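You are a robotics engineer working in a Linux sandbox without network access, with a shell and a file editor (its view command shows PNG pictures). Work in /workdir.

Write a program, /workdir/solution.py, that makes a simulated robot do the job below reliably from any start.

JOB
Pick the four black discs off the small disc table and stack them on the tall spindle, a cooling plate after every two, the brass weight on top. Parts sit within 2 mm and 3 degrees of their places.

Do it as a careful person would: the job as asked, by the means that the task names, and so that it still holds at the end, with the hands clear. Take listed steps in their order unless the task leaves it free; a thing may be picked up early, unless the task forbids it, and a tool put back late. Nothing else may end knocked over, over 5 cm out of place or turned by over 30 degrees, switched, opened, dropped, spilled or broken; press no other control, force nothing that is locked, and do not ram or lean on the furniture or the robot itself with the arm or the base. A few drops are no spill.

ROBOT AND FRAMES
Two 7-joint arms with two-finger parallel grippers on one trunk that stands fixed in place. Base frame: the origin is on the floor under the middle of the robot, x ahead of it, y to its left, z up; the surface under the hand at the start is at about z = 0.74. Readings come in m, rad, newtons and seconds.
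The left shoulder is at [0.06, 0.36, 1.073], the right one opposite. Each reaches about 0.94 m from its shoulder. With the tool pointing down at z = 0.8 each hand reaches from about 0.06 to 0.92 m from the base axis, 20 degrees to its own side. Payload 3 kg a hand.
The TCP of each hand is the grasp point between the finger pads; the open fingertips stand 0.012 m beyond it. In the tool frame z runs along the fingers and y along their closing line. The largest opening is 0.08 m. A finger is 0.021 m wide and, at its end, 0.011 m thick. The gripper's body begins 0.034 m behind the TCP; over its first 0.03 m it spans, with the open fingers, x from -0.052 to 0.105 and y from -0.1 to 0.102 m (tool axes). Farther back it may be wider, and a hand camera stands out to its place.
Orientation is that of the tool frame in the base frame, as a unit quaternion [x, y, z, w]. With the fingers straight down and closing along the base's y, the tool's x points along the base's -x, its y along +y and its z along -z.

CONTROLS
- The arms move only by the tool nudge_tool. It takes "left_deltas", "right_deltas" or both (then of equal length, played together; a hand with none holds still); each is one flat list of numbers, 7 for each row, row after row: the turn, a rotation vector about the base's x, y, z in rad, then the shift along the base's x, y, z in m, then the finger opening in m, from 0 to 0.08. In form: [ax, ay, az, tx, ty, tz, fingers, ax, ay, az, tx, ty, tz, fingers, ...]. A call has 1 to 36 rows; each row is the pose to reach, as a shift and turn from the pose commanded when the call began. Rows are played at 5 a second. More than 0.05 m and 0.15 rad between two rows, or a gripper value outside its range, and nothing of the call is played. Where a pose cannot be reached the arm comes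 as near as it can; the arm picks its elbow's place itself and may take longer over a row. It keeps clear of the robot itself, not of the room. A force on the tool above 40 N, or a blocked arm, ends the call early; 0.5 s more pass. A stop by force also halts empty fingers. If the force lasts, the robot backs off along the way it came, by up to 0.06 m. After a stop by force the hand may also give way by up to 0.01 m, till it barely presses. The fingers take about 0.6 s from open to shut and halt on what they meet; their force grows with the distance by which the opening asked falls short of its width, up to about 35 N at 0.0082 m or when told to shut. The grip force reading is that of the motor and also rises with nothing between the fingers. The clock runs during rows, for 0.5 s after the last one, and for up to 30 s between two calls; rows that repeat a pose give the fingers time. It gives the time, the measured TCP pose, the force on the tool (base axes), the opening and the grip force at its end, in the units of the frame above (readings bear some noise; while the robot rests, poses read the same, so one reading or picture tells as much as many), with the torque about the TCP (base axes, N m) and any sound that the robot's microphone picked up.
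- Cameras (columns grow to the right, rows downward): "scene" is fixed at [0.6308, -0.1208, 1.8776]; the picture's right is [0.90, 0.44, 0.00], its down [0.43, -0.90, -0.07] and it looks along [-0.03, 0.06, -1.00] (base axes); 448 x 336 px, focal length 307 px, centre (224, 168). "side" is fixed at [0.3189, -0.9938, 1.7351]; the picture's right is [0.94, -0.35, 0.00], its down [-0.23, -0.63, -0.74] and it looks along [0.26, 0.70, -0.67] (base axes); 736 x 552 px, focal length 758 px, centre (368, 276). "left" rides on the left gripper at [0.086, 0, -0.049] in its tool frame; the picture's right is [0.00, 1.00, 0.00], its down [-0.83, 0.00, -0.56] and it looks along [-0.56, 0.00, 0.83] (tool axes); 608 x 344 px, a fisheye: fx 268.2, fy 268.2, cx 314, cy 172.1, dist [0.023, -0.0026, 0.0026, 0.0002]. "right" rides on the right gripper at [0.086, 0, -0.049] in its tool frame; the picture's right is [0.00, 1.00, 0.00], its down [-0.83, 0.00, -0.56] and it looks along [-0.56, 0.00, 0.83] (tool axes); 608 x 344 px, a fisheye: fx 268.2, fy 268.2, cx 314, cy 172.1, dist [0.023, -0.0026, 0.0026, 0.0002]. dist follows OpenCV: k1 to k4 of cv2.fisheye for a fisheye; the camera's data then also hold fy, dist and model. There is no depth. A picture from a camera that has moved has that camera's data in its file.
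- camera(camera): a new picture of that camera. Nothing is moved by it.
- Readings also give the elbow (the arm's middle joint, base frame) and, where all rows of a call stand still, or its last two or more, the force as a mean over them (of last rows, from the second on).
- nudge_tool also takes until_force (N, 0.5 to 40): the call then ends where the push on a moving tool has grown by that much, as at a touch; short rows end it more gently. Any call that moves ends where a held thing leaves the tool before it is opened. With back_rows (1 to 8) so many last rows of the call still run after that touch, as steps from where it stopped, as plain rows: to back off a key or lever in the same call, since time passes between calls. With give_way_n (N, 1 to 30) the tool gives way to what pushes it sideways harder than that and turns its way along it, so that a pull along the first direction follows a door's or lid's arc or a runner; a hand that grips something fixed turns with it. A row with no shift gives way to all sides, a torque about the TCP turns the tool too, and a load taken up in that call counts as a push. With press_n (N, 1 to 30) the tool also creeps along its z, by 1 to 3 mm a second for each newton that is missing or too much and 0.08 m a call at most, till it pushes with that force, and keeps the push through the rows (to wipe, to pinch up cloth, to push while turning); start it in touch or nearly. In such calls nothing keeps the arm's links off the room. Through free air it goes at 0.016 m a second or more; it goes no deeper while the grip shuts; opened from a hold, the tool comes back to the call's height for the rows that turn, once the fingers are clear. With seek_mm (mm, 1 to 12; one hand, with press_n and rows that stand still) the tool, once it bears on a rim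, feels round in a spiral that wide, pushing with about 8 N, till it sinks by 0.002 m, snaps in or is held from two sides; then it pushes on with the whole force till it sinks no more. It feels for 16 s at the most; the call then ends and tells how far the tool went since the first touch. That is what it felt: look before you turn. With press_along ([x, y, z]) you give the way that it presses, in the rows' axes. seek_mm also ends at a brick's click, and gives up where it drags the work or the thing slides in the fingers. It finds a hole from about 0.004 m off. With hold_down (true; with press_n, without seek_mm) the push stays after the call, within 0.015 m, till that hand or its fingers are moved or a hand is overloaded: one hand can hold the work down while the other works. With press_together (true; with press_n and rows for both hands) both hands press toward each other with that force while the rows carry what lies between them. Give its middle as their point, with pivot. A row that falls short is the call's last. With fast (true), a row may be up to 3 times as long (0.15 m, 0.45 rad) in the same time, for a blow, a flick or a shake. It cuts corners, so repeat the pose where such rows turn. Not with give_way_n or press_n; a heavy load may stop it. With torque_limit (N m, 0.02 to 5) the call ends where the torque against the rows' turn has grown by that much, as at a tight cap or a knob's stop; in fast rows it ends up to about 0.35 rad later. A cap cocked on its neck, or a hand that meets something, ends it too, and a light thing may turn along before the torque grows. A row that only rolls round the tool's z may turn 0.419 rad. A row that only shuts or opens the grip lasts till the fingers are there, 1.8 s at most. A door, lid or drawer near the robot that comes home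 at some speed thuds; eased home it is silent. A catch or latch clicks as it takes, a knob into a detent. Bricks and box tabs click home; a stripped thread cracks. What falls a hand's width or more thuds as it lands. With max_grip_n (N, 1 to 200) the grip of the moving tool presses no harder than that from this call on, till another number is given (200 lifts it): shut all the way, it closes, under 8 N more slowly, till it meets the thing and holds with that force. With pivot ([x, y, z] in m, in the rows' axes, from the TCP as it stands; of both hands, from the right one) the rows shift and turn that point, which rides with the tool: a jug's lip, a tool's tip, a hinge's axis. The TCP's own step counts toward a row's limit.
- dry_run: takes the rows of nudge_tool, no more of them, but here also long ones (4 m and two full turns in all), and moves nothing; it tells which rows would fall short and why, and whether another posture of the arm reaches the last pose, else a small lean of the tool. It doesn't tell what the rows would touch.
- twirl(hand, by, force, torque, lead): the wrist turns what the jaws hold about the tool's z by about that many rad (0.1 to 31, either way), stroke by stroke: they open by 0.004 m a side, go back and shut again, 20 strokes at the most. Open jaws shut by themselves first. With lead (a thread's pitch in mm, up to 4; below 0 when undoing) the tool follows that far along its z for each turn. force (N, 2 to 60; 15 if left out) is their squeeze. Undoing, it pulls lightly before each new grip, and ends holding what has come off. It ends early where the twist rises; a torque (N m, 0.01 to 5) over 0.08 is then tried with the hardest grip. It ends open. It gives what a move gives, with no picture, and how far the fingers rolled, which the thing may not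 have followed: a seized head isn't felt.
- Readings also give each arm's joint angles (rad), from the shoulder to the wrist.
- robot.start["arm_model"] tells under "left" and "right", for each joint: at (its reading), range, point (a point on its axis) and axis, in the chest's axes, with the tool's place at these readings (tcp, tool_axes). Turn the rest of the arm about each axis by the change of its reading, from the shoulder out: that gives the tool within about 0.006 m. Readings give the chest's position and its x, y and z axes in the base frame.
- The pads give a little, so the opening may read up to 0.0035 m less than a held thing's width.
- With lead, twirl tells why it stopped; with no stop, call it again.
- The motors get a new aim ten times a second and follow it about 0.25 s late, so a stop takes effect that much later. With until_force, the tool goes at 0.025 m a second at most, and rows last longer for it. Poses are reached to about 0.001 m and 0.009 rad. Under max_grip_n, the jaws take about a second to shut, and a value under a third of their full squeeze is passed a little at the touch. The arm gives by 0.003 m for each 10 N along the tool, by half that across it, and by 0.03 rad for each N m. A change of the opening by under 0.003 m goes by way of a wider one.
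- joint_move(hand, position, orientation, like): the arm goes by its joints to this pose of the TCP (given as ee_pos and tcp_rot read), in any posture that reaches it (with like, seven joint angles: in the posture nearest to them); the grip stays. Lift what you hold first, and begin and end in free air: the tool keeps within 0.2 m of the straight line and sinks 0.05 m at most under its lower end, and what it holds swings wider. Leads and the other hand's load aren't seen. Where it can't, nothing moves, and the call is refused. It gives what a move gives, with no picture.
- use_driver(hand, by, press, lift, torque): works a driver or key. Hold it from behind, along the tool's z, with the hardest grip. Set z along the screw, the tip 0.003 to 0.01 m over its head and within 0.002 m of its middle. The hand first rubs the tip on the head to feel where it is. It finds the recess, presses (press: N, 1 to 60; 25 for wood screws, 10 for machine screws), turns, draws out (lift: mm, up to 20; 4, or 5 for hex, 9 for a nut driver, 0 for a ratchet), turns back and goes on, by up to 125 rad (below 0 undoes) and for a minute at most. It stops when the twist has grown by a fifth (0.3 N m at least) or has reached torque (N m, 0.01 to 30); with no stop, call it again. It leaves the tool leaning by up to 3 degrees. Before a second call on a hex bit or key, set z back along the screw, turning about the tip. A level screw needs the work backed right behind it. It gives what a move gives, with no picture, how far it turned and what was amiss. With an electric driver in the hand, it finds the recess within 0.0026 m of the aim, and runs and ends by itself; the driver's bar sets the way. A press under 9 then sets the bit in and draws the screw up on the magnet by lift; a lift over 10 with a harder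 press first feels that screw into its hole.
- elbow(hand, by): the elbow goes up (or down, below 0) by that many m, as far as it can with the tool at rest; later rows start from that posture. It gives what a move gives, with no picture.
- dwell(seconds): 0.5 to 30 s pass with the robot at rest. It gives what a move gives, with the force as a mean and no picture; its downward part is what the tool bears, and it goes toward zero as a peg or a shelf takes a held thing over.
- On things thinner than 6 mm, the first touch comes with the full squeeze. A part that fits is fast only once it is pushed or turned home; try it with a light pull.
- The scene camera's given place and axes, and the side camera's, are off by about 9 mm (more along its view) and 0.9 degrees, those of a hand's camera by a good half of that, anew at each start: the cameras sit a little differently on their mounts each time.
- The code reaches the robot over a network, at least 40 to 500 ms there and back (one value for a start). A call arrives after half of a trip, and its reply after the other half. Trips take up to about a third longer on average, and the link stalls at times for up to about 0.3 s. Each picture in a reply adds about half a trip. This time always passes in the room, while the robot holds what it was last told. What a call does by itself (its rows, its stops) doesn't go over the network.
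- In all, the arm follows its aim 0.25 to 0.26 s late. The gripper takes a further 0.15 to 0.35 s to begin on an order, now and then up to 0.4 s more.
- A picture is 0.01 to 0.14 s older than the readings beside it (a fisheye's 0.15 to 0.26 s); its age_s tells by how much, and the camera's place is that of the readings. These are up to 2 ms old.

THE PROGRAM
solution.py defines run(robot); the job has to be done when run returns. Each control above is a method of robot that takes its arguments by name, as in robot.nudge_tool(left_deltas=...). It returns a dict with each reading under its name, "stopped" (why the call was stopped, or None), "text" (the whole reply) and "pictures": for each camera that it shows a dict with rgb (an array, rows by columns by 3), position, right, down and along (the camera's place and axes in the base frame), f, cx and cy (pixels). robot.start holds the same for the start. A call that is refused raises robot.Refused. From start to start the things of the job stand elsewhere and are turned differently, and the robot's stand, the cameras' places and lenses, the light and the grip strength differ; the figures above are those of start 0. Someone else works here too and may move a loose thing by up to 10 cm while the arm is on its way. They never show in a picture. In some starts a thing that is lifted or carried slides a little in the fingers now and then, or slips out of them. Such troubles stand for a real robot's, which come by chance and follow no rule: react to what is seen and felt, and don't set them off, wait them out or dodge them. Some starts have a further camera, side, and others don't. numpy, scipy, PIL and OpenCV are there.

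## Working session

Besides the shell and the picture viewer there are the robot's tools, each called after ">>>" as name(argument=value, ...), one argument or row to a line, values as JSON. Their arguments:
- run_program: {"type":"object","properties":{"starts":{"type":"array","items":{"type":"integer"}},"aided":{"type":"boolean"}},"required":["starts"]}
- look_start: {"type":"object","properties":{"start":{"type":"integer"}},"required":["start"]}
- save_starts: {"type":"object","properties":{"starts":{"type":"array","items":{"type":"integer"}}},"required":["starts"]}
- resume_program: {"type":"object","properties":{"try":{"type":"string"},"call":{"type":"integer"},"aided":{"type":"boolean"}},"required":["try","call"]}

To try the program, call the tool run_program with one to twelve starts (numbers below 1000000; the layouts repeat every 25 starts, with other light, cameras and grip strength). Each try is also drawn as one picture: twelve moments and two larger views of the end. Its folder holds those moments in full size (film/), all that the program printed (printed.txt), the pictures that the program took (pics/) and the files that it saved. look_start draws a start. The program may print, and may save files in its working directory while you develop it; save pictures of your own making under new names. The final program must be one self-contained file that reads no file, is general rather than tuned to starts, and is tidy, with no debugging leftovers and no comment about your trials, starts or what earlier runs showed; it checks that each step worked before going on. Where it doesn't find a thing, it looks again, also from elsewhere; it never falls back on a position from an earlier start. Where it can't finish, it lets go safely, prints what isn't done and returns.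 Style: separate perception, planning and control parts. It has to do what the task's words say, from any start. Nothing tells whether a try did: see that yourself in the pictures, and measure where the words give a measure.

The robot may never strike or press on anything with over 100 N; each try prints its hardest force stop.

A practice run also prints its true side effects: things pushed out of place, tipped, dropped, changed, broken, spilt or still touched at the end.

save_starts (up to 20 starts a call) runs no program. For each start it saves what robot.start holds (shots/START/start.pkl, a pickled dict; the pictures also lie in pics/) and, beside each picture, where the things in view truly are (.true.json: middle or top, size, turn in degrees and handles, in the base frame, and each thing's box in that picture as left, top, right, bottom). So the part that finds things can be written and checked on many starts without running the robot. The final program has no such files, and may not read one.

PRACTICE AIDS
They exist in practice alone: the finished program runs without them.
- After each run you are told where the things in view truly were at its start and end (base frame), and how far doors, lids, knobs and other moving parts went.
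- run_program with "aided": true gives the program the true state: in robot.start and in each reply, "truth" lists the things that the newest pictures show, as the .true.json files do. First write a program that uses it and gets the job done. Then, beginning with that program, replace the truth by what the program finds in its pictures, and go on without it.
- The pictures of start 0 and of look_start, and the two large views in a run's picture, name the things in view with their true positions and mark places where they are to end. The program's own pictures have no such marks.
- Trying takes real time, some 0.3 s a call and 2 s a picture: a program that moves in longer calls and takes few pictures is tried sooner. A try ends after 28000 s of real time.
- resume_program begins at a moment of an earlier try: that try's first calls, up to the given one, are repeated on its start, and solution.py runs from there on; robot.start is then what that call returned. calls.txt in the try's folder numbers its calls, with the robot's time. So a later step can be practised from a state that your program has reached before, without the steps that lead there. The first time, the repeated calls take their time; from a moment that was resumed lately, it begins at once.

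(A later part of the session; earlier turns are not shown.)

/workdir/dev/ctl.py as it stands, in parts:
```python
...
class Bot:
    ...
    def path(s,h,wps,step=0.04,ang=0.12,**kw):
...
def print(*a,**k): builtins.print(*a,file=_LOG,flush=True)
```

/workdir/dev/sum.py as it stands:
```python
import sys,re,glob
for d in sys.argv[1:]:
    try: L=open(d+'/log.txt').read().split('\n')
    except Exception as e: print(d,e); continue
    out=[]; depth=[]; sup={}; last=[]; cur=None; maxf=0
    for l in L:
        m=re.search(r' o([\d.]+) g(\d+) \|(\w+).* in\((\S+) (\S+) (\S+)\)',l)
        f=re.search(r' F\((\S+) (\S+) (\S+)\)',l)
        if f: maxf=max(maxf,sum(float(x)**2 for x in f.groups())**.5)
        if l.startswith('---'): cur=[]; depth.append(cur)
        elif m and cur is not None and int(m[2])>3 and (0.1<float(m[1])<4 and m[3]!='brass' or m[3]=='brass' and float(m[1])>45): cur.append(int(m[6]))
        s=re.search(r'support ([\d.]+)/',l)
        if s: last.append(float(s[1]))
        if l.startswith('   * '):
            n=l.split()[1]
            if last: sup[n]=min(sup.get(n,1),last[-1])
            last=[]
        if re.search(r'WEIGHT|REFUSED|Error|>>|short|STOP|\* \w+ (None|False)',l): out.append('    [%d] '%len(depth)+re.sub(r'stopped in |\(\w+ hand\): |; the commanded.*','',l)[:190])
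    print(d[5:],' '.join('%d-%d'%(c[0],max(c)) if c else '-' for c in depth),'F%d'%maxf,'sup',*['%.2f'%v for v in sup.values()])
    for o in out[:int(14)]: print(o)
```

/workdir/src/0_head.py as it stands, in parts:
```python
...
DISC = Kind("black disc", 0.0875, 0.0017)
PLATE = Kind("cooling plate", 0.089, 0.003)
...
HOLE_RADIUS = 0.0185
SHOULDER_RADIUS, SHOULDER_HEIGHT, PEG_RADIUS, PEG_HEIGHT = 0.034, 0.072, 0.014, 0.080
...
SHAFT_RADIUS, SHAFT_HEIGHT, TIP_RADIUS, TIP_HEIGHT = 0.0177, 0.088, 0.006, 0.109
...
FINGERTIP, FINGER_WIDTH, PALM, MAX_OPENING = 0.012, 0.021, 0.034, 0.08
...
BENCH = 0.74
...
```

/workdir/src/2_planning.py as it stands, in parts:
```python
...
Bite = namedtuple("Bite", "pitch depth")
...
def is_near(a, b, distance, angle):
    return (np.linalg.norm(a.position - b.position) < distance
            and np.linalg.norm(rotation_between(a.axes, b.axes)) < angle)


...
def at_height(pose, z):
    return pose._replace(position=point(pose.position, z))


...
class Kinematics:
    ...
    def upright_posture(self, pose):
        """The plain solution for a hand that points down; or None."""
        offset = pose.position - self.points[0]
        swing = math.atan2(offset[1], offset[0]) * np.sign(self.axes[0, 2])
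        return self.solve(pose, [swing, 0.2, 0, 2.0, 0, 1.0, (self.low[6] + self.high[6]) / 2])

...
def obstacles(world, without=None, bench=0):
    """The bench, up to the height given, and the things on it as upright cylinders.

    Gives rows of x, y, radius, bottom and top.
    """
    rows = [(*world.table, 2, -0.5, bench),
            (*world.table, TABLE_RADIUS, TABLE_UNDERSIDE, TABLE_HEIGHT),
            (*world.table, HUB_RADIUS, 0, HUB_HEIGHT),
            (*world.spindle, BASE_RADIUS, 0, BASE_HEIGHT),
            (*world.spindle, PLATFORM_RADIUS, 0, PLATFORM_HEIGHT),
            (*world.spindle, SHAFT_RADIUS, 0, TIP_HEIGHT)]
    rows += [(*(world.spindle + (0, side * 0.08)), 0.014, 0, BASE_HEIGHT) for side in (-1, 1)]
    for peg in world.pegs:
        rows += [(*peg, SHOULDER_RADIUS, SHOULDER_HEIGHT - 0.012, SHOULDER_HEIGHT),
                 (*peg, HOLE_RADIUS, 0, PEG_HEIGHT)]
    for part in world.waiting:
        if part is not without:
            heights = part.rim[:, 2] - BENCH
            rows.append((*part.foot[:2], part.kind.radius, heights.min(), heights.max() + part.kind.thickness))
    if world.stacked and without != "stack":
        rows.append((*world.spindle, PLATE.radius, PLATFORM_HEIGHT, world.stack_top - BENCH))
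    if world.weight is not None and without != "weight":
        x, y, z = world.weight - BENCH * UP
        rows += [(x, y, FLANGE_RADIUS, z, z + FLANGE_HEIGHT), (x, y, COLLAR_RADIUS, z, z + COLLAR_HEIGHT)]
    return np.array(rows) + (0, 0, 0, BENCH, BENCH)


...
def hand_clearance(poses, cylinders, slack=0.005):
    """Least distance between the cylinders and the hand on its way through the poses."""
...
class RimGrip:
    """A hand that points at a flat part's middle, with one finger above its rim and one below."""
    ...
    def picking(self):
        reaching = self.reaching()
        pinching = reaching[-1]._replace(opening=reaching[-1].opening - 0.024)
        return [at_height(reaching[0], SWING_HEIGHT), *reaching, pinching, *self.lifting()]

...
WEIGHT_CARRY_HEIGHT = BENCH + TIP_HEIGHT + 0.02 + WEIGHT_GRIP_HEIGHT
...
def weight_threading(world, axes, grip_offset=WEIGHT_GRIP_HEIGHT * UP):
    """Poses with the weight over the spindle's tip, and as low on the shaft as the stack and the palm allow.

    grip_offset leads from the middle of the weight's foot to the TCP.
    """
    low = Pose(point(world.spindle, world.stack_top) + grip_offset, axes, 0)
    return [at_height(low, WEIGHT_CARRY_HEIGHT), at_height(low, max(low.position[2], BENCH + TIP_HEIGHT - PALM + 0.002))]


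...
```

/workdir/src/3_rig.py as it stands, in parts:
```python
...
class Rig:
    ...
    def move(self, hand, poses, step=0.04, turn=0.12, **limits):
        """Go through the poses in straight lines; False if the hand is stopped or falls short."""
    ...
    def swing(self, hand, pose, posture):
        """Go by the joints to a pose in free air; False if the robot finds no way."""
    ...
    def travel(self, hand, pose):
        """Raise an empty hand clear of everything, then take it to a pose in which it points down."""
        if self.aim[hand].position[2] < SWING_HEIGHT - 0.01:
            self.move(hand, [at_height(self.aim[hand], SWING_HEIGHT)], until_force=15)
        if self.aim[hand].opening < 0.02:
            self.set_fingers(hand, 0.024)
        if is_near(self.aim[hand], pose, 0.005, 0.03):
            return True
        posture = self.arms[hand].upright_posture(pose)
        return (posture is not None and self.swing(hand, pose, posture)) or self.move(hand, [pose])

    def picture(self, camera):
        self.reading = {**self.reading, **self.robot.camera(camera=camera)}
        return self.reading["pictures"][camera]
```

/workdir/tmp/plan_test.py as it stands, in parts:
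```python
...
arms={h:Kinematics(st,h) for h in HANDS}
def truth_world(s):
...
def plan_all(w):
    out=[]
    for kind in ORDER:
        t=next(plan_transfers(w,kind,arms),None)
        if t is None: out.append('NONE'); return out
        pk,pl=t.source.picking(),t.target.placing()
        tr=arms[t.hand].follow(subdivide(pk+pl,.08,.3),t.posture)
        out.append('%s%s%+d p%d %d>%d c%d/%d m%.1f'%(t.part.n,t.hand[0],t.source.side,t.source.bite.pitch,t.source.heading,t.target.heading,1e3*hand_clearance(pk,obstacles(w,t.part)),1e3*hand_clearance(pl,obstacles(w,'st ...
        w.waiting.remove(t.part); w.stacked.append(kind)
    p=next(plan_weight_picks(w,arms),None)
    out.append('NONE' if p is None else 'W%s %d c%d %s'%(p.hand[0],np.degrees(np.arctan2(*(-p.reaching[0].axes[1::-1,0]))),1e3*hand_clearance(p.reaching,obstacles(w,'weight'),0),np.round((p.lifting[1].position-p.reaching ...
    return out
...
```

```bash
cd /workdir && cp tmp/clean_v2.py solution.py; python3 dev/sum.py runs/034_* | grep -v "as much as was asked"; python3 dev/lifts.py runs/034_*
```

```text
034_start56 55-57 60-60 59-60 56-56 73-74 60-60 11-12 F15 sup 0.78 0.76 0.85 0.86 0.85
034_start57 58-58 62-63 59-59 63-64 73-73 57-58 10-11 F15 sup 0.73 0.68 0.81 0.80 0.82
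034_start58 55-56 63-63 67-68 56-56 72-73 59-59 11-12 F11 sup 0.74 0.83 0.83 0.81 0.85
034_start59 55-55 56-56 65-65 55-56 75-75 65-67 10-11 F11 sup 0.79 0.78 0.88 0.84 0.89
    [2] 50 joint_move REFUSED it found no way there; nothing moved
    [2] 51 ln t96 (0.475 0.045 1.047) p53 F(-0 -2 0) o34.2 g0 >>left hand out of reach, approached as far as the arm can: row 3 (row 3: joint 5, 6 at its end (1 is at the shoulder); short by 0.004 m
034_start60 60-61 62-63 71-71 64-64 75-75 69-69 - 11-13 F12 sup 0.73 0.81 0.82 0.75 0.85
    [3] 58 rn t125 (0.702 -0.434 0.842) p26 F(2 5 5) o6.3 g22 |small (0.741 -0.381 0.820) t19 in(0 9 69) STOP row 4 the held thing left the tool
    [6] 110 rn t239 (0.710 -0.231 0.842) p27 F(0 4 6) o7.1 g23 |small (0.737 -0.172 0.821) t19 in(1 10 67) STOP row 4 the held thing left the tool
    [7]    WEIGHT MOVED [ 0.568 -0.465  0.757] [ 0.505 -0.52   0.757]
034_start61 59-59 58-58 66-67 57-58 77-77 67-69 12-12 F9 sup 0.73 0.75 0.63 0.83 0.87
    [6]    * find_seated_part None 0.0s
034_start62 62-63 58-58 65-66 57-58 73-74 67-68 - 11-13 F18 sup 0.49 0.74 0.82 0.83 0.81
    [7]    WEIGHT MOVED [ 0.646 -0.329  0.757] [ 0.587 -0.369  0.757]
    [7]    * find_weight None 1.6s
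034_start63 58-59 58-59 65-65 63-64 76-76 81-81 12-13 F12 sup 0.78 0.61 0.79 0.85 0.88
034_start64 63-63 64-64 57-58 56-56 74-74 65-66 10-12 F15 sup 0.81 0.74 0.90 0.82 0.60
034_start65 56-57 57-57 64-65 65-66 75-75 62-62 10-10 F19 sup 0.74 0.79 0.84 0.84 0.86
034_start66 57-58 63-64 67-67 64-65 74-75 - 65-67 9-9 F15 sup 0.80 0.74 0.85 0.93 0.93 0.87
034_start67 58-58 57-58 67-67 63-63 77-77 79-79 10-10 F12 sup 0.72 0.61 0.85 0.87 0.85
034_start56  G36 dl  -32> -32 g36  |dl  -26> -28 g36  |Pr  -27> -30 g36  |dl  -30> -32 g36  |dl  -16> -14 g36  |Pr  -28> -29 g36 
034_start57  G36 dl  -28> -30 g35  |dl  -26> -26 g35  |Pr  -30> -30 g35  |dl  -24> -24 g35  |dl  -15> -14 g35  |Pr  -29> -32 g35 
034_start58  G26 dl  -28> -32 g24  |dl  -26> -24 g22  |Pr  -23> -22 g25  |dl  -28> -32 g25  |dl  -15> -16 g25  |Pr  -29> -30 g26 
034_start59  G28 dl  -31> -32 g27  |dl  -28> -32 g27  |Pr  -25> -24 g27  |dl  -29> -32 g27  |dl  -12> -12 g26  |Pr  -23> -24 g27 
034_start60  G23 dl  -26> -28 g21  |dl  -26> -26 g21  |Pr  -23> -18 g22! |dl  -28> -24 g22  |dl  -13> -12 g23  |Pr  -27> -20 g22!
034_start61  G24 dl  -27> -28 g23  |dl  -28> -30 g23  |Pr  -21> -23 g23  |dl  -28> -30 g23  |dl  -12> -10 g23  |Pr  -23> -22 g22 
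034_start62  G38 dl  -26> -26 g37  |dl  -29> -30 g37  |Pr  -24> -24 g37  |dl  -30> -30 g37  |dl  -15> -14 g37  |Pr  -24> -22 g37 
034_start63  G24 dl  -26> -30 g23  |dl  -27> -30 g23  |Pr  -25> -24 g23  |dl  -24> -24 g23  |dl  -16> -12 g23  |Pr  -13>  -8 g23 
034_start64  G40 dl  -23> -24 g39  |dl  -24> -24 g39  |Pr  -29> -32 g39  |dl  -30> -32 g39  |dl  -15> -14 g39  |Pr  -25> -24 g38 
034_start65  G34 dl  -29> -32 g34  |dl  -26> -30 g34  |Pr  -26> -25 g34  |dl  -22> -22 g34  |dl  -12> -12 g34  |Pr  -29> -27 g34 
034_start66  G37 dl  -29> -30 g36  |dl  -25> -24 g36  |Pr  -25> -22 g36  |dl  -24> -24 g36  |dl  -13> -14 g36  |Pr  -24> -24 g36 
034_start67  G29 dl  -28> -30 g28  |dl  -26> -30 g29  |Pr  -22> -22 g28  |dl  -26> -24 g28  |dl  -10> -10 g28  |Pr  -12> -10 g28 
```

View /workdir/runs/034_start62/film.png

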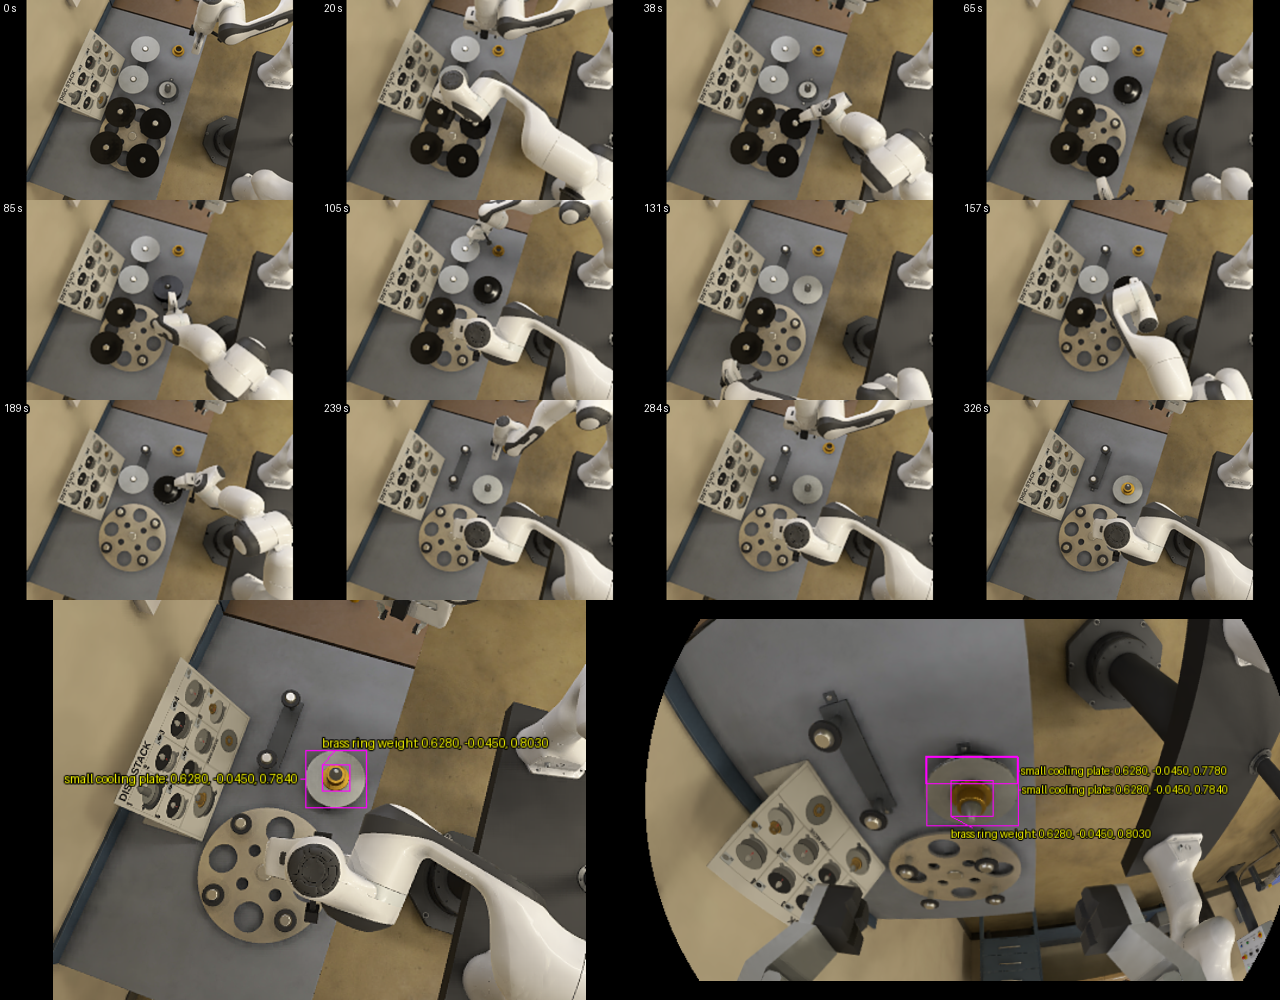

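```bash
cd /workdir && grep -n -B6 -A6 REFUSED runs/034_start59/log.txt | cut -c1-200; echo; awk '/^---/{n++} n==6' runs/034_start66/log.txt | cut -c1-200 | head -20; echo; python3 dev/sum.py runs/034_* | grep "as much as was asked" | cut -c1-150; grep -B3 -A3 "find_seated_part None" runs/034_start61/log.txt | cut -c1-150
```

```text
63-46 cam right
64-     fit [ 0.528  -0.0958  0.8247] support 0.93/0.55
65-   * find_held_part [ 0.5281 -0.0959  0.8256] 0.3s
66-47 ln t88 (0.506 -0.044 0.838) p12 F(1 -0 -0) o12.0 g0 |black (0.528 -0.095 0.823) t12 in(3 3 57)
67-48 ln t92 (0.489 -0.011 0.785) p54 F(1 0 -0) o24.5 g0 |black (0.528 -0.094 0.775) t0 in(1 -68 62)
68-49 ln t94 (0.475 0.013 1.027) p50 F(1 -1 -0) o24.5 g0
69:50 joint_move REFUSED it found no way there; nothing moved
70-51 ln t96 (0.475 0.045 1.047) p53 F(-0 -2 0) o34.2 g0 >>left hand out of reach, approached as far as the arm can: row 3 (row 3: joint 5, 6 at its end (1 is at the shoulder); short by 0.004 m and 0.
71-52 cam left
72-53 cam right
73-     fit [ 0.5286 -0.0945  0.7763] support 0.92/0.70
74-   * find_seated_part Body(rims=((0.0867, 0, 0.0017),), foot=array([ 0.5285, -0.0943,  0.7765]), slack=array([0.002, 0.002, 0.002, 0.01 , 0.01 , 0.   ]), axes=array([[ 1.    , -0.    ,  0.0083],
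75-       [-0.    ,  1.    ,  0.0086],

--- cooling plate right [ 0.7858 -0.13    0.812 ] 1 (38, 0.02) 68 37
106 rn t200 (0.748 -0.222 0.869) p38 F(1 0 -0) o44.3 g0 |small (0.786 -0.130 0.813) t0 in(-0 17 113)
107 rn t204 (0.747 -0.221 0.814) p38 F(-3 -0 1) o44.3 g0 |small (0.786 -0.130 0.813) t0 in(-1 60 78) STOP stopped in row 3 (right hand): the force on the tool changed by as much as was asked; the comm
108 rn t210 (0.748 -0.221 0.949) p38 F(0 -0 0) o44.3 g0
109 rn t214 (0.749 -0.221 1.028) p38 F(-1 0 -0) o44.3 g0
110 rj t217 (0.525 -0.437 1.147) p79 F(0 1 -0) o44.3 g0
111 cam left
112 cam right
     fit [ 0.7867 -0.1312  0.812 ] support 0.93/0.70
   * find_waiting_part (array([ 0.7867, -0.1312,  0.812 ]), array([0., 0., 1.])) 0.1s
     fit [ 0.533  -0.2944  0.7406] support 0.84/0.70
   * find_weight [ 0.533  -0.2948  0.74  ] 0.5s
113 rj t222 (0.732 -0.212 1.030) p38 F(-0 -0 1) o44.3 g0
114 dry right {}

    [1] 28 ln t49 (0.575 -0.064 0.843) p11 F(2 1 1) o1.2 g36 |black (0.627 -0.046 0.834) t11 in(-2 1 56) STOP row 1 the force on the tool changed by a
    [2] 45 ln t85 (0.600 0.009 0.846) p11 F(2 -2 1) o0.9 g36 |black (0.626 -0.044 0.835) t10 in(2 0 60) STOP row 1 the force on the tool changed by as
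    [7] 132 rn t257 (0.626 -0.045 0.822) p89 F(3 3 -6) o53.0 g34 |black (0.628 -0.045 0.775) t0 in(-1 0 47) STOP row 1 the force on the tool changed b
    [7] 132 ln t247 (0.529 -0.043 0.817) p90 F(-0 -1 -5) o54.1 g35 |black (0.528 -0.045 0.775) t0 in(2 1 42) STOP row 1 the force on the tool changed 
    [1] 28 ln t55 (0.474 -0.149 0.839) p11 F(3 -3 -0) o1.4 g25 |black (0.529 -0.143 0.829) t11 in(-2 0 56) STOP row 1 the force on the tool changed by
    [4] 81 ln t157 (0.507 -0.044 0.840) p11 F(1 -4 -0) o1.4 g27 |black (0.528 -0.095 0.830) t11 in(3 -1 56) STOP row 1 the force on the tool changed b
    [6] 115 rn t226 (0.522 -0.159 0.839) p12 F(0 -2 -2) o2.9 g26 |small (0.528 -0.094 0.826) t12 in(-1 0 67) STOP row 1 the force on the tool changed 
    [3] 63 rn t135 (0.517 -0.262 0.838) p11 F(-1 -0 -1) o2.9 g22 |small (0.528 -0.195 0.823) t11 in(-1 -1 69) STOP row 1 the force on the tool changed
    [1] 28 ln t49 (0.571 -0.068 0.841) p11 F(3 -2 -1) o1.0 g37 |black (0.628 -0.045 0.829) t11 in(1 1 63) STOP row 1 the force on the tool changed by 
    [2] 45 ln t83 (0.600 0.006 0.843) p11 F(1 -3 1) o1.2 g37 |black (0.627 -0.044 0.833) t11 in(0 -1 58) STOP row 1 the force on the tool changed by a
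    [5] 96 ln t184 (0.563 -0.071 0.842) p11 F(-0 -1 2) o1.3 g37 |black (0.630 -0.043 0.828) t11 in(3 -0 74) STOP row 1 the force on the tool changed b
    [6] 113 rn t217 (0.615 -0.110 0.840) p12 F(2 1 -2) o2.9 g37 |small (0.628 -0.045 0.825) t12 in(1 -0 68) STOP row 1 the force on the tool changed b
    [3] 62 rn t106 (0.623 -0.103 0.845) p11 F(-1 2 -2) o3.1 g38 |small (0.628 -0.046 0.833) t11 in(0 -1 58) STOP row 1 the force on the tool changed b
    [7] 132 rn t230 (0.626 -0.044 0.824) p90 F(-0 -0 -6) o53.5 g39 |black (0.628 -0.045 0.775) t0 in(-2 -1 49) STOP row 1 the force on the tool change
    [1] 28 ln t50 (0.472 -0.196 0.840) p12 F(3 -2 -2) o1.3 g34 |black (0.528 -0.194 0.828) t12 in(-4 0 57) STOP row 1 the force on the tool changed by
    [3] 62 rn t121 (0.515 -0.255 0.841) p11 F(4 -1 -2) o2.9 g34 |small (0.528 -0.193 0.828) t11 in(-4 0 64) STOP row 1 the force on the tool changed b
    [6] 113 rn t223 (0.515 -0.254 0.843) p11 F(2 3 -1) o2.9 g34 |small (0.527 -0.194 0.832) t11 in(-3 1 62) STOP row 1 the force on the tool changed b
    [6] 107 rn t204 (0.747 -0.221 0.814) p38 F(-3 -0 1) o44.3 g0 |small (0.786 -0.130 0.813) t0 in(-1 60 78) STOP row 3 the force on the tool changed 
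    [7] 132 rn t244 (0.524 -0.045 0.823) p90 F(-1 -1 -5) o52.8 g28 |black (0.528 -0.045 0.775) t0 in(-3 -0 48) STOP row 1 the force on the tool change
119 cam left
120 cam right
     fit [ 0.576  -0.1456  0.7841] support 0.63/0.70
   * find_seated_part None 0.0s
121 lj t222 (0.601 0.200 1.136) p76 F(1 0 0) o23.8 g0
122 cam left
123 lj t224 (0.597 0.190 1.065) p86 F(0 -1 0) o23.8 g0
```

```bash
cd /workdir && grep -A14 "find_seated_part None" runs/034_start61/log.txt | grep -E "fit|\*" | cut -c1-100;  sed -n '/find_seated_part None/,$p' runs/034_start61/log.txt | grep -E "fit" | head -2; cat dev/slides.py; python3 dev/slides.py runs/034_* runs/028_* | cut -c1-200 | head -30; grep -h "^--- cool" runs/034_start6[37]/log.txt
sed -i 's/^BITES = .*/BITES = (Bite(38, 0.02), Bite(45, 0.02), Bite(52, 0.02), Bite(52, 0.015), Bite(52, 0.008))/' src/2_planning.py
sed -i "s/p%d %d>%d c%d/p%d_%d %d>%d c%d/; s/t.source.bite.pitch,/t.source.bite.pitch,1e3*t.source.bite.depth,/" tmp/plan_test.py
OMP_NUM_THREADS=1 python3 tmp/plan_test.py 1 13 17 22 24 | cut -c1-250
```

```text
   * find_seated_part None 0.0s
     fit [ 0.5764 -0.1446  0.7841] support 0.96/0.70
     fit [ 0.6851 -0.3502  0.7401] support 0.91/0.70
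import sys,re
for d in sys.argv[1:]:
    prev=None; out=[]
    for l in open(d+'/log.txt'):
        if l.startswith('---'): prev=None
        m=re.search(r' t(\d+) \((\S+) (\S+) (\S+)\) p(-?\d+) .* o([\d.]+) g(\d+) \|(\w+).* in\((\S+) (\S+) (\S+)\)',l)
        if not m: continue
        o,g,x,z,p=float(m[6]),int(m[7]),int(m[9]),int(m[11]),int(m[5])
        if not(g>3 and (0.1<o<4 and m[8]!='brass' or m[8]=='brass' and o>45)): continue
        nominal={'black':73,'small':77,'brass':11}[m[8]]
        pz,pp,px=prev or (nominal+2,51,x)
        if abs(z-pz)>=3+(prev is None)*2 or abs(x-px)>=4: out.append('%s p%d>%d %+d%s'%(m[8][:2],pp,p,z-pz,' x%+d'%(x-px) if abs(x-px)>=3 else ''))
        prev=z,p,x
    if out: print(d[5:],' | '.join(out))
034_start56 bl p51>0 -20 | bl p51>0 -15 | sm p51>0 -20 | bl p51>0 -19 | sm p51>0 -19
034_start57 bl p51>0 -17 | bl p51>0 -13 | sm p51>0 -20 | bl p51>0 -12 | sm p51>0 -22
034_start58 bl p51>0 -20 | bl p51>0 -12 | sm p51>0 -12 | bl p51>0 -19 | sm p51>0 -20
034_start59 bl p51>0 -20 | bl p51>0 -19 | sm p51>0 -14 | bl p51>0 -20 | sm p51>0 -14
034_start60 bl p51>0 -15 | bl p51>0 -13 | sm p51>1 -8 | bl p51>0 -11 | bl p0>6 -3 | sm p51>2 -10
034_start61 bl p51>0 -16 | bl p51>0 -17 | sm p51>0 -13 | bl p51>0 -18 | bl p6>6 +3 | sm p51>0 -12 | sm p6>6 +3
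034_start62 bl p51>0 -13 | bl p51>0 -17 | sm p51>0 -14 | bl p51>0 -18 | sm p51>0 -12 | br p90>90 -3
034_start63 bl p51>0 -17 | bl p51>0 -17 | sm p51>0 -14 | sm p0>6 -3 | bl p51>0 -12
034_start64 bl p51>0 -12 | bl p51>0 -11 | sm p51>0 -22 | bl p51>0 -19 | sm p51>0 -14
034_start65 bl p51>0 -19 | bl p51>0 -18 | sm p51>0 -15 | bl p51>0 -10 | sm p51>0 -17
034_start66 bl p51>0 -18 | bl p51>0 -12 | sm p51>0 -12 | bl p51>0 -11 | sm p51>0 -14 | sm p6>12 -4
034_start67 bl p51>0 -17 | bl p51>0 -18 | sm p51>1 -12 | bl p51>0 -12
028_start20 sm p51>0 -22 | sm p0>6 +7 | sm p51>24 -15
028_start24 sm p51>0 -24 | sm p51>0 -21
028_start50 bl p51>0 +10 | sm p51>0 -14 | sm p51>0 -16
028_start53 sm p51>0 -13 | bl p0>6 -2 x-4 | sm p51>0 -13
--- cooling plate right [ 0.7355 -0.2878  0.812 ] 1 (38, 0.02) 62 86
--- cooling plate right [ 0.7363 -0.0783  0.812 ] 1 (52, 0.008) -39 -26
--- cooling plate right [ 0.7338 -0.2406  0.812 ] 1 (38, 0.02) 66 90
--- cooling plate right [ 0.7351 -0.0308  0.812 ] 1 (52, 0.008) -42 -22
1 11s Bl+1 p38_20 38>20 c5/5 m0.8|Al-1 p38_20 -53>-61 c5/5 m0.5|Fr+1 p38_20 64>84 c6/5 m0.8|Cl-1 p38_20 -60>-61 c5/5 m0.5|Dl+1 p52_8 42>20 c8/5 m0.8|Er+1 p52_8 -38>-27 c9/5 m0.6|Wr 0 c15 [0. 0. 3.]
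13 10s Bl+1 p38_20 29>11 c5/5 m0.5|Al-1 p38_20 -65>-64 c5/5 m0.3|Fr+1 p38_20 61>85 c6/5 m0.6|Cl-1 p38_20 -58>-64 c5/5 m0.3|Dl+1 p52_8 37>11 c8/5 m0.9|Er+1 p52_8 -39>-26 c9/5 m0.6|Wr 80 c15 [0. 0. 3.]
17 9s Bl+1 p38_20 40>15 c5/5 m0.6|Al-1 p38_20 -58>-60 c5/5 m0.3|Fr+1 p38_20 66>90 c6/5 m0.6|Cl-1 p38_20 -59>-60 c5/5 m0.3|Dl+1 p52_8 40>15 c8/5 m0.8|Er+1 p52_8 -41>-21 c9/5 m0.6|Wr 0 c15 [0. 0. 3.]
22 10s Bl+1 p38_20 36>17 c5/5 m0.6|Al-1 p38_20 -53>-64 c5/5 m0.5|Fr+1 p38_20 65>87 c6/5 m0.8|Cl-1 p38_20 -60>-64 c5/5 m0.5|Dl+1 p52_8 41>17 c8/5 m0.9|Er+1 p52_8 -37>-24 c9/5 m0.7|Wr 0 c16 [0. 0. 3.]
24 9s Bl+1 p38_20 46>18 c5/5 m0.5|Al-1 p38_20 -52>-63 c5/5 m0.3|Er+1 p52_8 -38>-17 c9/5 m0.7|Cl-1 p38_20 -61>-63 c5/5 m0.4|Dl+1 p52_8 44>18 c8/5 m0.7|Fr+1 p52_8 -17>-17 c9/5 m0.6|Wr 0 c14 [0. 0. 3.]
```

```bash
cd /workdir && cat > tmp/t6.py <<'EOF'
exec(open('tmp/plan_test.py').read().split("if __name__")[0])
w=truth_world(13)
P={p.n:p for p in w.waiting}
def table(part,hs):
    cyl=obstacles(w,part)
    for pitch in (32,38,45,52,58,64):
        row=[]
        for depth in (0.008,0.012,0.016,0.02):
            best=max((hand_clearance(RimGrip(part,1,h,Bite(pitch,depth)).picking(),cyl),h) for h in hs)
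            g=RimGrip(part,1,best[1],Bite(pitch,depth)); path=g.picking()
            i=int(np.argmin([hand_clearance(path,cyl[k:k+1]) for k in range(len(cyl))])); seg=int(np.argmin([hand_clearance(path[k:k+2],cyl) for k in range(len(path)-1)]))
            row.append('d%2d: %5.1f h%d cyl%d seg%d'%(1e3*depth,1e3*best[0],best[1],i,seg))
        print(part.n,pitch,' | '.join(row))
for n in 'BAFC': w.waiting.remove(P[n])
w.stacked=[DISC,DISC,PLATE,DISC]
table(P['D'],range(0,70,4))
w.waiting.remove(P['D']); w.stacked.append(DISC)
table(P['E'],range(-70,0,4))
print(obstacles(w,P['E']).round(3))
EOF
OMP_NUM_THREADS=1 python3 tmp/t6.py
```

```text
D 32 d 8:  -2.4 h68 cyl21 seg1 | d12:  -3.5 h68 cyl21 seg1 | d16:  -3.4 h24 cyl1 seg4 | d20:  -2.5 h68 cyl21 seg1
D 38 d 8:  -1.4 h68 cyl20 seg4 | d12:  -1.5 h68 cyl20 seg1 | d16:  -1.5 h68 cyl20 seg4 | d20:  -1.4 h68 cyl20 seg4
D 45 d 8:   7.7 h48 cyl21 seg1 | d12:   5.8 h48 cyl1 seg4 | d16:   3.7 h48 cyl1 seg2 | d20:   1.6 h52 cyl20 seg1
D 52 d 8:   8.3 h40 cyl12 seg3 | d12:   3.8 h24 cyl12 seg3 | d16:   3.3 h24 cyl13 seg3 | d20:   2.4 h48 cyl13 seg3
D 58 d 8:   4.6 h48 cyl12 seg3 | d12:   2.5 h48 cyl13 seg3 | d16:  -0.2 h24 cyl13 seg3 | d20:  -3.4 h68 cyl13 seg3
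D 64 d 8:   0.8 h24 cyl13 seg3 | d12:  -2.3 h68 cyl13 seg3 | d16:  -2.3 h68 cyl13 seg3 | d20:  -2.3 h68 cyl13 seg3
E 32 d 8:  -4.6 h-22 cyl20 seg4 | d12:  -3.9 h-30 cyl20 seg4 | d16:  -3.1 h-34 cyl8 seg4 | d20:  -3.8 h-34 cyl1 seg1
E 38 d 8:  -3.7 h-30 cyl20 seg4 | d12:  -4.0 h-30 cyl20 seg4 | d16:  -2.8 h-34 cyl1 seg1 | d20:  -2.2 h-34 cyl1 seg1
E 45 d 8:   2.8 h-38 cyl1 seg1 | d12:   1.4 h-34 cyl1 seg1 | d16:   0.0 h-34 cyl1 seg1 | d20:  -1.4 h-34 cyl1 seg1
E 52 d 8:   9.6 h-62 cyl18 seg3 | d12:   4.5 h-38 cyl18 seg3 | d16:   3.6 h-38 cyl18 seg3 | d20:   2.4 h-34 cyl19 seg3
E 58 d 8:   4.6 h-14 cyl18 seg3 | d12:   2.5 h-14 cyl19 seg3 | d16:   1.2 h-26 cyl19 seg3 | d20:  -3.4 h-14 cyl19 seg3
E 64 d 8:   2.2 h-38 cyl19 seg3 | d12:  -2.3 h-14 cyl19 seg3 | d16:  -2.3 h-14 cyl19 seg3 | d20:  -2.3 h-14 cyl19 seg3
[[ 0.633  0.231  2.     0.24   0.74 ]
 [ 0.633  0.231  0.19   0.752  0.766]
 [ 0.633  0.231  0.023  0.74   0.771]
 [ 0.529 -0.095  0.072  0.74   0.748]
 [ 0.529 -0.095  0.052  0.74   0.774]
 [ 0.529 -0.095  0.018  0.74   0.849]
 [ 0.529 -0.175  0.014  0.74   0.748]
 [ 0.529 -0.015  0.014  0.74   0.748]
 [ 0.529  0.127  0.034  0.8    0.812]
 [ 0.529  0.127  0.018  0.74   0.82 ]
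 [ 0.529  0.334  0.034  0.8    0.812]
 [ 0.529  0.334  0.018  0.74   0.82 ]
 [ 0.736  0.127  0.034  0.8    0.812]
 [ 0.736  0.127  0.018  0.74   0.82 ]
 [ 0.736  0.334  0.034  0.8    0.812]
 [ 0.736  0.334  0.018  0.74   0.82 ]
 [ 0.736 -0.29   0.034  0.8    0.812]
 [ 0.736 -0.29   0.018  0.74   0.82 ]
 [ 0.736 -0.08   0.034  0.8    0.812]
 [ 0.736 -0.08   0.018  0.74   0.82 ]
 [ 0.529 -0.095  0.089  0.774  0.784]
 [ 0.663 -0.186  0.04   0.74   0.746]
 [ 0.663 -0.186  0.027  0.74   0.774]]
```

```bash
cd /workdir && python3 dev/lifts.py runs/023_* runs/024_* runs/027_* runs/028_* | cut -c1-170; for d in 027_start50 027_start53; do awk '/^---/{n++} n==6' runs/$d/log.txt | cut -c1-170 | head -7; done
```

```text
023_start16  G42 dl  -13> -12 g41  |dl  -17> -16 g42  |Pr  -13> -11 g41  |dl  -14> -12 g42  |dl  -15> -16 g12  |Pr  -11>  -9 g41 
023_start17  G25 dl  -15> -16 g24  |dl  -16> -14 g24  |Pr  -15> -13 g24  |dl  -16> -16 g24  |dl  -16> -16 g24  |Pr  -15> -14 g24 
023_start18  G43 dl  -13>DROP g 0  |dl  -16> -16 g42  |Pr   -5>  -4 g12  |dl  -15> -16 g42  |dl  -12> -12 g42  |Pr  -14> -13 g42 
023_start19  G46 dl  -14> -14 g11  |dl  -13> -14 g14  |Pr  -14> -14 g13  |dl  -11> -14 g44  |dl  -10> -10 g45  |Pr  -13> -11 g19 
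023_start20  G29 dl  -19> -16 g28  |dl  -12> -12 g28  |Pr  -13> -12 g28  |dl  -13> -12 g28  |dl  -17> -16 g28  |Pr  -13> -10 g28!
023_start21  G40 dl  -15> -16 g10  |dl  -14> -14 g38  |Pr  -15> -14 g39  |dl  -15> -14 g39  |dl  -12> -14 g40  |Pr   -9> -10 g39 
023_start22  G33 dl  -14>DROP g 0  |dl  -15> -16 g32  |Pr  -13> -13 g32  |dl  -16> -16 g32  |dl  -15> -14 g32  |Pr  -12> -12 g32 
023_start23  G32 dl  -16> -16 g31  |dl  -15> -12 g31  |Pr  -14> -11 g31  |dl  -15> -15 g10  |dl  -14> -14 g31  |Pr  -13>  -7 g31 
023_start24  G26 dl  -14> -12 g26  |dl  -15>DROP g 0  |Pr  -14>   4 g26  |dl  -17> -16 g26  |dl  -15> -16 g26  |Pr  -16> -12 g26 
023_start25  G32 dl  -15> -16 g31  |dl  -17> -16 g31  |Pr  -10>  -9 g31  |dl  -14> -14 g31  |dl  -13>DROP g 0  |Pr   -9>   1 g31 
023_start26  G28 dl  -15> -16 g27  |dl  -18> -16 g27  |Pr  -13> -13 g27  |dl  -14> -12 g27  |dl  -14> -14 g27  |Pr  -15> -13 g27 
023_start27  G34 dl  -17> -10 g33! |dl  -16> -14 g33  |Pr  -11> -11 g33  |dl  -13> -12 g33  |dl  -19> -18 g33  |Pr  -14> -13 g 9 
024_start15  G44 dl  -12> -12 g43  |dl  -18> -16 g43  |Pr  -12> -13 g43  |dl  -13> -12 g13  |dl  -13> -12 g44  |Pr  -11>  -8 g43!
024_start20  G28 dl  -18> -16 g28  |dl  -16> -16 g28  |Pr  -14>   2 g28  |dl  -16> -18 g28  |dl  -15> -16 g28  |Pr  -11>DROP g 0!
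024_start24  G27 dl  -17> -12 g26  |dl  -13> -12 g26  |Pr  -16> -13 g26  |dl  -13> -14 g26  |dl  -17> -14 g26  |Pr  -15> -13 g26 
024_start25  G32 dl  -13> -12 g31  |dl  -16> -16 g31  |Pr  -11>  -6 g31  |dl  -15>  -6 g31  |dl  -14> -10 g31  |Pr  -10>  -7 g31 
024_start5   G34 dl  -14> -12 g34  |dl  -13> -14 g34  |Pr  -13> -13 g14  |dl  -13> -14 g34  |dl  -15> -12 g34! |Pr   -7>  -7 g33 
024_start9   G31 dl  -15> -14 g30  |dl  -16> -16 g30  |Pr  -14> -11 g30  |dl  -15> -16 g31  |dl  -15> -12 g30  |Pr  -13>  -9 g31 
027_start44  G41 dl  -13> -12 g40  |dl  -19> -18 g40  |Pr  -14> -15 g40  |dl  -13> -14 g40  |dl  -14> -16 g40  |Pr  -14> -12 g40 
027_start45  G23 dl  -16> -14 g22  |dl  -16> -12 g22  |Pr  -13> -13 g22  |dl  -17> -16 g22  |dl  -18> -16 g22  |Pr  -14> -13 g22 
027_start46  G42 dl  -14> -12 g41  |dl  -16> -16 g35  |Pr   -7>  -6 g41  |dl  -17> -16 g41  |dl  -13> -12 g12  |Pr   -6>  -4 g42 
027_start47  G43 dl  -13> -14 g10  |dl  -14>DROP g 0  |Pr   -4>  -1 g42  |dl  -12> -12 g42  |dl  -14> -14 g11  |Pr  -14> -12 g42 
027_start48  G30 dl  -15> -16 g29  |dl  -17> -16 g29  |Pr  -13> -14 g29  |dl  -13> -10 g29  |dl  -15> -16 g29  |Pr  -10>  -7 g29 
027_start49  G46 dl  -12> -10 g45  |dl  -14> -12 g45  |Pr  -15> -14 g45  |dl  -15> -12 g45  |dl  -13>DROP g 0  |Pr  -13> -13 g45 
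027_start50  G32 dl  -13> -14 g31  |dl  -18> -20 g 9  |Pr  -12>  -4 g31! |dl  -17>DROP g 0  |dl  -14> -12 g31  |Pr  -12>DROP g 0!
027_start51  G42 dl  -14> -12 g41  |dl  -14> -16 g41  |Pr  -14> -10 g41  |dl  -15> -16 g40  |dl  -16> -18 g10  |Pr  -11> -12 g41 
027_start52  G39 dl  -18> -18 g39  |dl  -17> -12 g38! |Pr  -11> -10 g15  |dl  -17> -16 g38  |dl  -13> -10 g12  |Pr  -14> -12 g39 
027_start53  G26 dl  -14> -14 g25  |dl  -15> -14 g25  |Pr  -15> -13 g25  |dl  -14> -12 g25  |dl  -14> -14 g26  |Pr  -10>DROP g 0!
027_start54  G34 dl  -18> -20 g34  |dl  -14> -16 g34  |Pr  -14> -14 g34  |dl  -12> -12 g34  |dl  -15> -14 g34  |Pr   -7>  -7 g 9 
027_start55  G31 dl  -13> -14 g30  |dl  -17> -14 g30  |Pr  -11> -10 g30  |dl  -15> -14 g30  |dl  -14> -14 g31  |Pr  -14> -14 g30 
028_start20  G29 dl  -13> -12 g28  |dl  -18> -16 g28  |Pr  -27> -32 g28  |dl  -17> -16 g28  |dl  -17> -16 g28  |Pr  -28> -25 g28!
028_start24  G26 dl  -17>DROP g 0  |dl  -13> -14 g26  |Pr  -28> -34 g26  |dl  -14> -14 g26  |dl  -14> -10 g26  |Pl  -28> -31 g26 
028_start50  G32 dl  -17>  -2 g31  |dl  -19> -16 g31  |Pr  -24> -24 g31  |dl  -16> -15 g 9  |dl  -15> -12 g31  |Pr  -29> -26 g31 
028_start53  G26 dl  -13> -12 g25  |dl  -17> -16 g25  |Pr  -23> -23 g25  |dl  -11> -12 g24  |dl  -14> -14 g23  |Pr  -25> -23 g25 
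--- cooling plate right [ 0.7863 -0.1285] 1 62 79
107 rn t191 (0.742 -0.209 0.867) p51 F(-0 0 -1) o48.2 g0 |small (0.786 -0.130 0.813) t0 in(-1 37 99)
108 rn t195 (0.752 -0.188 0.817) p51 F(-0 1 0) o48.2 g0 |small (0.786 -0.130 0.813) t0 in(-3 50 45)
109 rn t197 (0.755 -0.192 0.826) p49 F(-3 -7 13) o22.9 g30 |small (0.787 -0.127 0.817) t7 in(3 49 54)
110 rn t200 (0.751 -0.192 0.950) p0 F(0 0 -0) o0.0 g23 STOP stopped in row 11 (right hand): the held thing left the tool; the commanded pose is now the measured one
111 rn t202 (0.752 -0.192 0.948) p0 F(-0 0 0) o47.6 g0
112 rn t205 (0.752 -0.191 1.031) p0 F(-1 -0 0) o47.6 g0
--- cooling plate right [ 0.8347 -0.3925] 1 54 54
106 rn t192 (0.780 -0.467 0.871) p51 F(0 0 -0) o47.6 g0 |small (0.836 -0.390 0.813) t0 in(0 38 105)
107 rn t196 (0.796 -0.447 0.818) p51 F(0 0 -0) o47.6 g0 |small (0.836 -0.390 0.813) t0 in(1 51 48)
108 rn t198 (0.796 -0.449 0.822) p50 F(-5 -3 7) o25.5 g24 |small (0.837 -0.389 0.815) t4 in(2 51 52)
109 rn t200 (0.795 -0.447 0.845) p36 F(0 3 3) o7.9 g25 |small (0.841 -0.382 0.820) t17 in(2 27 79) STOP stopped in row 4 (right hand): the held thing left the tool; the c
110 rn t202 (0.789 -0.453 0.947) p1 F(-1 1 0) o0.0 g20 STOP stopped in row 8 (right hand): the held thing left the tool; the commanded pose is now the measured one
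111 rn t204 (0.789 -0.453 0.947) p1 F(-0 -0 0) o48.4 g0
```

```bash
cd /workdir && grep -n "PEG_RADIUS" src/*.py; python3 - <<'EOF'
p='src/2_planning.py'; s=open(p).read()
s=s.replace("BITES = (Bite(38, 0.02), Bite(45, 0.02), Bite(52, 0.02), Bite(52, 0.015), Bite(52, 0.008))","BITES = (Bite(38, 0.02), Bite(45, 0.018), Bite(52, 0.016), Bite(52, 0.008))")
s=s.replace("(*peg, HOLE_RADIUS, 0, PEG_HEIGHT)]","(*peg, PEG_RADIUS, 0, PEG_HEIGHT)]")
s=s.replace("reaching[-1].opening - 0.024)","reaching[-1].opening - 0.018)")
s=s.replace('''    return [at_height(low, WEIGHT_CARRY_HEIGHT), at_height(low, max(low.position[2], BENCH + TIP_HEIGHT - PALM + 0.002))]''','''    palm_over_tip = BENCH + TIP_HEIGHT - PALM + 0.002
    return [at_height(low, WEIGHT_CARRY_HEIGHT), at_height(low, max(low.position[2], palm_over_tip))]''')
open(p,'w').write(s)
p='src/3_rig.py'; s=open(p).read()
s=s.replace('''        if is_near(self.aim[hand], pose, 0.005, 0.03):
            return True
        posture = self.arms[hand].upright_posture(pose)
        return (posture is not None and self.swing(hand, pose, posture)) or self.move(hand, [pose])
''','''        posture = self.arms[hand].upright_posture(pose)
        for _ in range(2):
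            if is_near(self.aim[hand], pose, 0.005, 0.03):
                return
            if posture is None or not self.swing(hand, pose, posture):
                self.move(hand, [pose])
''')
open(p,'w').write(s)
EOF
grep -n "travel(" src/*.py; OMP_NUM_THREADS=1 python3 tmp/t6.py | head -12
(OMP_NUM_THREADS=1 python3 tmp/plan_test.py $(seq 0 12) > tmp/pa.txt 2>&1 &  OMP_NUM_THREADS=1 python3 tmp/plan_test.py $(seq 13 24) > tmp/pb.txt 2>&1; wait); cat tmp/pa.txt tmp/pb.txt | sed -E 's/[A-F][lr][+-]1 p38_20 [^|]*\|/./g' | cut -c1-220
```

```text
src/0_head.py:24:SHOULDER_RADIUS, SHOULDER_HEIGHT, PEG_RADIUS, PEG_HEIGHT = 0.034, 0.072, 0.014, 0.080
src/3_rig.py:76:    def travel(self, hand, pose):
src/4_job.py:40:            self.rig.travel(hand, pose)
src/4_job.py:49:            self.rig.travel(hand, post(hand, self.world.spindle))
D 32 d 8:  -2.4 h68 cyl21 seg1 | d12:  -3.5 h68 cyl21 seg1 | d16:  -3.4 h24 cyl1 seg4 | d20:  -2.5 h68 cyl21 seg1
D 38 d 8:  -1.4 h68 cyl20 seg4 | d12:  -1.5 h68 cyl20 seg1 | d16:  -1.5 h68 cyl20 seg4 | d20:  -1.4 h68 cyl20 seg4
D 45 d 8:   7.7 h48 cyl21 seg1 | d12:   5.8 h48 cyl1 seg4 | d16:   3.7 h48 cyl1 seg2 | d20:   1.6 h52 cyl20 seg1
D 52 d 8:   7.5 h36 cyl12 seg3 | d12:   5.5 h48 cyl12 seg3 | d16:   5.5 h48 cyl12 seg3 | d20:   3.0 h44 cyl13 seg2
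D 58 d 8:   6.2 h48 cyl12 seg3 | d12:   3.6 h24 cyl13 seg2 | d16:   2.1 h24 cyl13 seg3 | d20:  -1.8 h68 cyl13 seg3
D 64 d 8:   2.9 h24 cyl13 seg3 | d12:  -0.9 h68 cyl13 seg3 | d16:  -0.9 h52 cyl13 seg3 | d20:  -0.9 h52 cyl13 seg3
E 32 d 8:  -4.6 h-22 cyl20 seg4 | d12:  -3.9 h-30 cyl20 seg4 | d16:  -3.1 h-34 cyl8 seg4 | d20:  -3.8 h-34 cyl1 seg1
E 38 d 8:  -3.7 h-30 cyl20 seg4 | d12:  -4.0 h-30 cyl20 seg4 | d16:  -2.8 h-34 cyl1 seg1 | d20:  -2.2 h-34 cyl1 seg1
E 45 d 8:   2.8 h-38 cyl1 seg1 | d12:   1.4 h-34 cyl1 seg1 | d16:   0.0 h-34 cyl1 seg1 | d20:  -1.4 h-34 cyl1 seg1
E 52 d 8:   8.6 h-66 cyl18 seg3 | d12:   5.5 h-38 cyl18 seg3 | d16:   5.5 h-38 cyl18 seg3 | d20:   3.4 h-38 cyl19 seg2
E 58 d 8:   6.2 h-38 cyl18 seg3 | d12:   4.5 h-14 cyl19 seg3 | d16:   3.0 h-14 cyl19 seg2 | d20:  -1.8 h-14 cyl19 seg3
E 64 d 8:   3.0 h-14 cyl19 seg2 | d12:  -0.9 h-14 cyl19 seg3 | d16:  -0.9 h-14 cyl19 seg3 | d20:  -0.9 h-14 cyl19 seg3
0 8s ....Dl-1 p52_16 -65>-64 c5/5 m0.4|.Wr -90 c13 [ 47. -17.   3.]
1 10s ....Dl+1 p52_16 42>20 c5/5 m0.8|Er+1 p52_16 -38>-27 c5/5 m0.5|Wr 0 c15 [0. 0. 3.]
2 8s ....Dl+1 p52_16 33>8 c5/5 m1.0|.Wr 20 c15 [0. 0. 3.]
3 8s ....Dl+1 p52_16 32>11 c5/5 m0.6|.Wr 0 c15 [0. 0. 3.]
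4 8s ....Dl+1 p52_16 40>15 c5/5 m0.8|.Wr 0 c15 [0. 0. 3.]
5 10s ....Dl+1 p52_16 42>20 c5/5 m0.8|.Wr 0 c16 [0. 0. 3.]
6 10s ....Dl+1 p52_16 42>20 c5/5 m0.8|.Wr 0 c15 [0. 0. 3.]
7 9s ....Dl+1 p52_16 22>15 c5/5 m0.8|.Wl -120 c15 [35.  0. 18.]
8 9s ....Dl-1 p52_16 -66>-61 c5/5 m0.2|.Wr 80 c9 [19. -7. 18.]
9 9s ....Dl+1 p52_16 37>11 c5/5 m0.9|.Wr 0 c16 [0. 0. 3.]
10 8s ....Dl+1 p52_16 29>6 c5/5 m0.9|.Wr 0 c16 [0. 0. 3.]
11 8s ....Dl+1 p52_16 34>11 c5/5 m0.8|.Wr 0 c16 [0. 0. 3.]
12 10s ....Dl+1 p52_16 42>20 c5/5 m0.8|.Wr 0 c16 [0. 0. 3.]
13 9s ....Dl+1 p52_16 37>11 c5/5 m0.9|Er+1 p52_16 -39>-26 c5/5 m0.6|Wr 80 c15 [0. 0. 3.]
14 10s ....Dl+1 p52_16 42>20 c5/5 m0.8|.Wr 0 c16 [0. 0. 3.]
15 8s ....Dl+1 p52_16 29>6 c5/5 m0.9|.Wr 0 c16 [0. 0. 3.]
16 7s ....Dl+1 p52_16 34>11 c5/5 m0.8|.Wr 20 c15 [0. 0. 3.]
17 9s ....Dl+1 p52_16 40>15 c5/5 m0.8|Er+1 p52_16 -35>-21 c5/5 m0.6|Wr 0 c15 [0. 0. 3.]
18 9s ....Dl+1 p52_16 37>11 c5/5 m0.9|.Wr 0 c16 [0. 0. 3.]
19 9s ....Dl+1 p52_16 33>8 c5/5 m1.0|.Wr 0 c15 [0. 0. 3.]
20 8s ....Dl+1 p52_16 40>15 c5/5 m0.8|.Wr 0 c15 [0. 0. 3.]
21 8s ....Dl+1 p52_16 37>11 c5/5 m0.9|.Wr 0 c15 [0. 0. 3.]
22 10s ....Dl+1 p52_16 41>17 c5/5 m0.9|Er+1 p45_18 62>87 c4/5 m0.8|Wr 0 c16 [0. 0. 3.]
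23 8s ....Dl+1 p52_16 29>6 c5/5 m0.9|.Wr -60 c15 [0. 0. 3.]
24 7s ..Fr-1 p45_18 -17>-17 c4/5 m0.6|.Dl+1 p45_18 50>18 c4/5 m0.7|.Wr 0 c14 [0. 0. 3.]
```

```bash
cd /workdir && ls runs/034_start57/pics | tail -12; python3 -c "
import cv2,glob,numpy as np
fs=sorted(glob.glob('runs/034_start57/pics/*left.png'))[-1:]+sorted(glob.glob('runs/034_start57/pics/*right.png'))[-1:]
im=[cv2.resize(cv2.imread(f)[40:260,130:480],None,fx=2.6,fy=2.6,interpolation=cv2.INTER_CUBIC) for f in fs]
cv2.imwrite('tmp/z.png',np.vstack(im))"
```

```text
147_left.json
147_left.png
148_right.json
148_right.png
153_left.json
153_left.png
159_left.json
159_left.png
167_left.json
167_left.png
168_right.json
168_right.png
```

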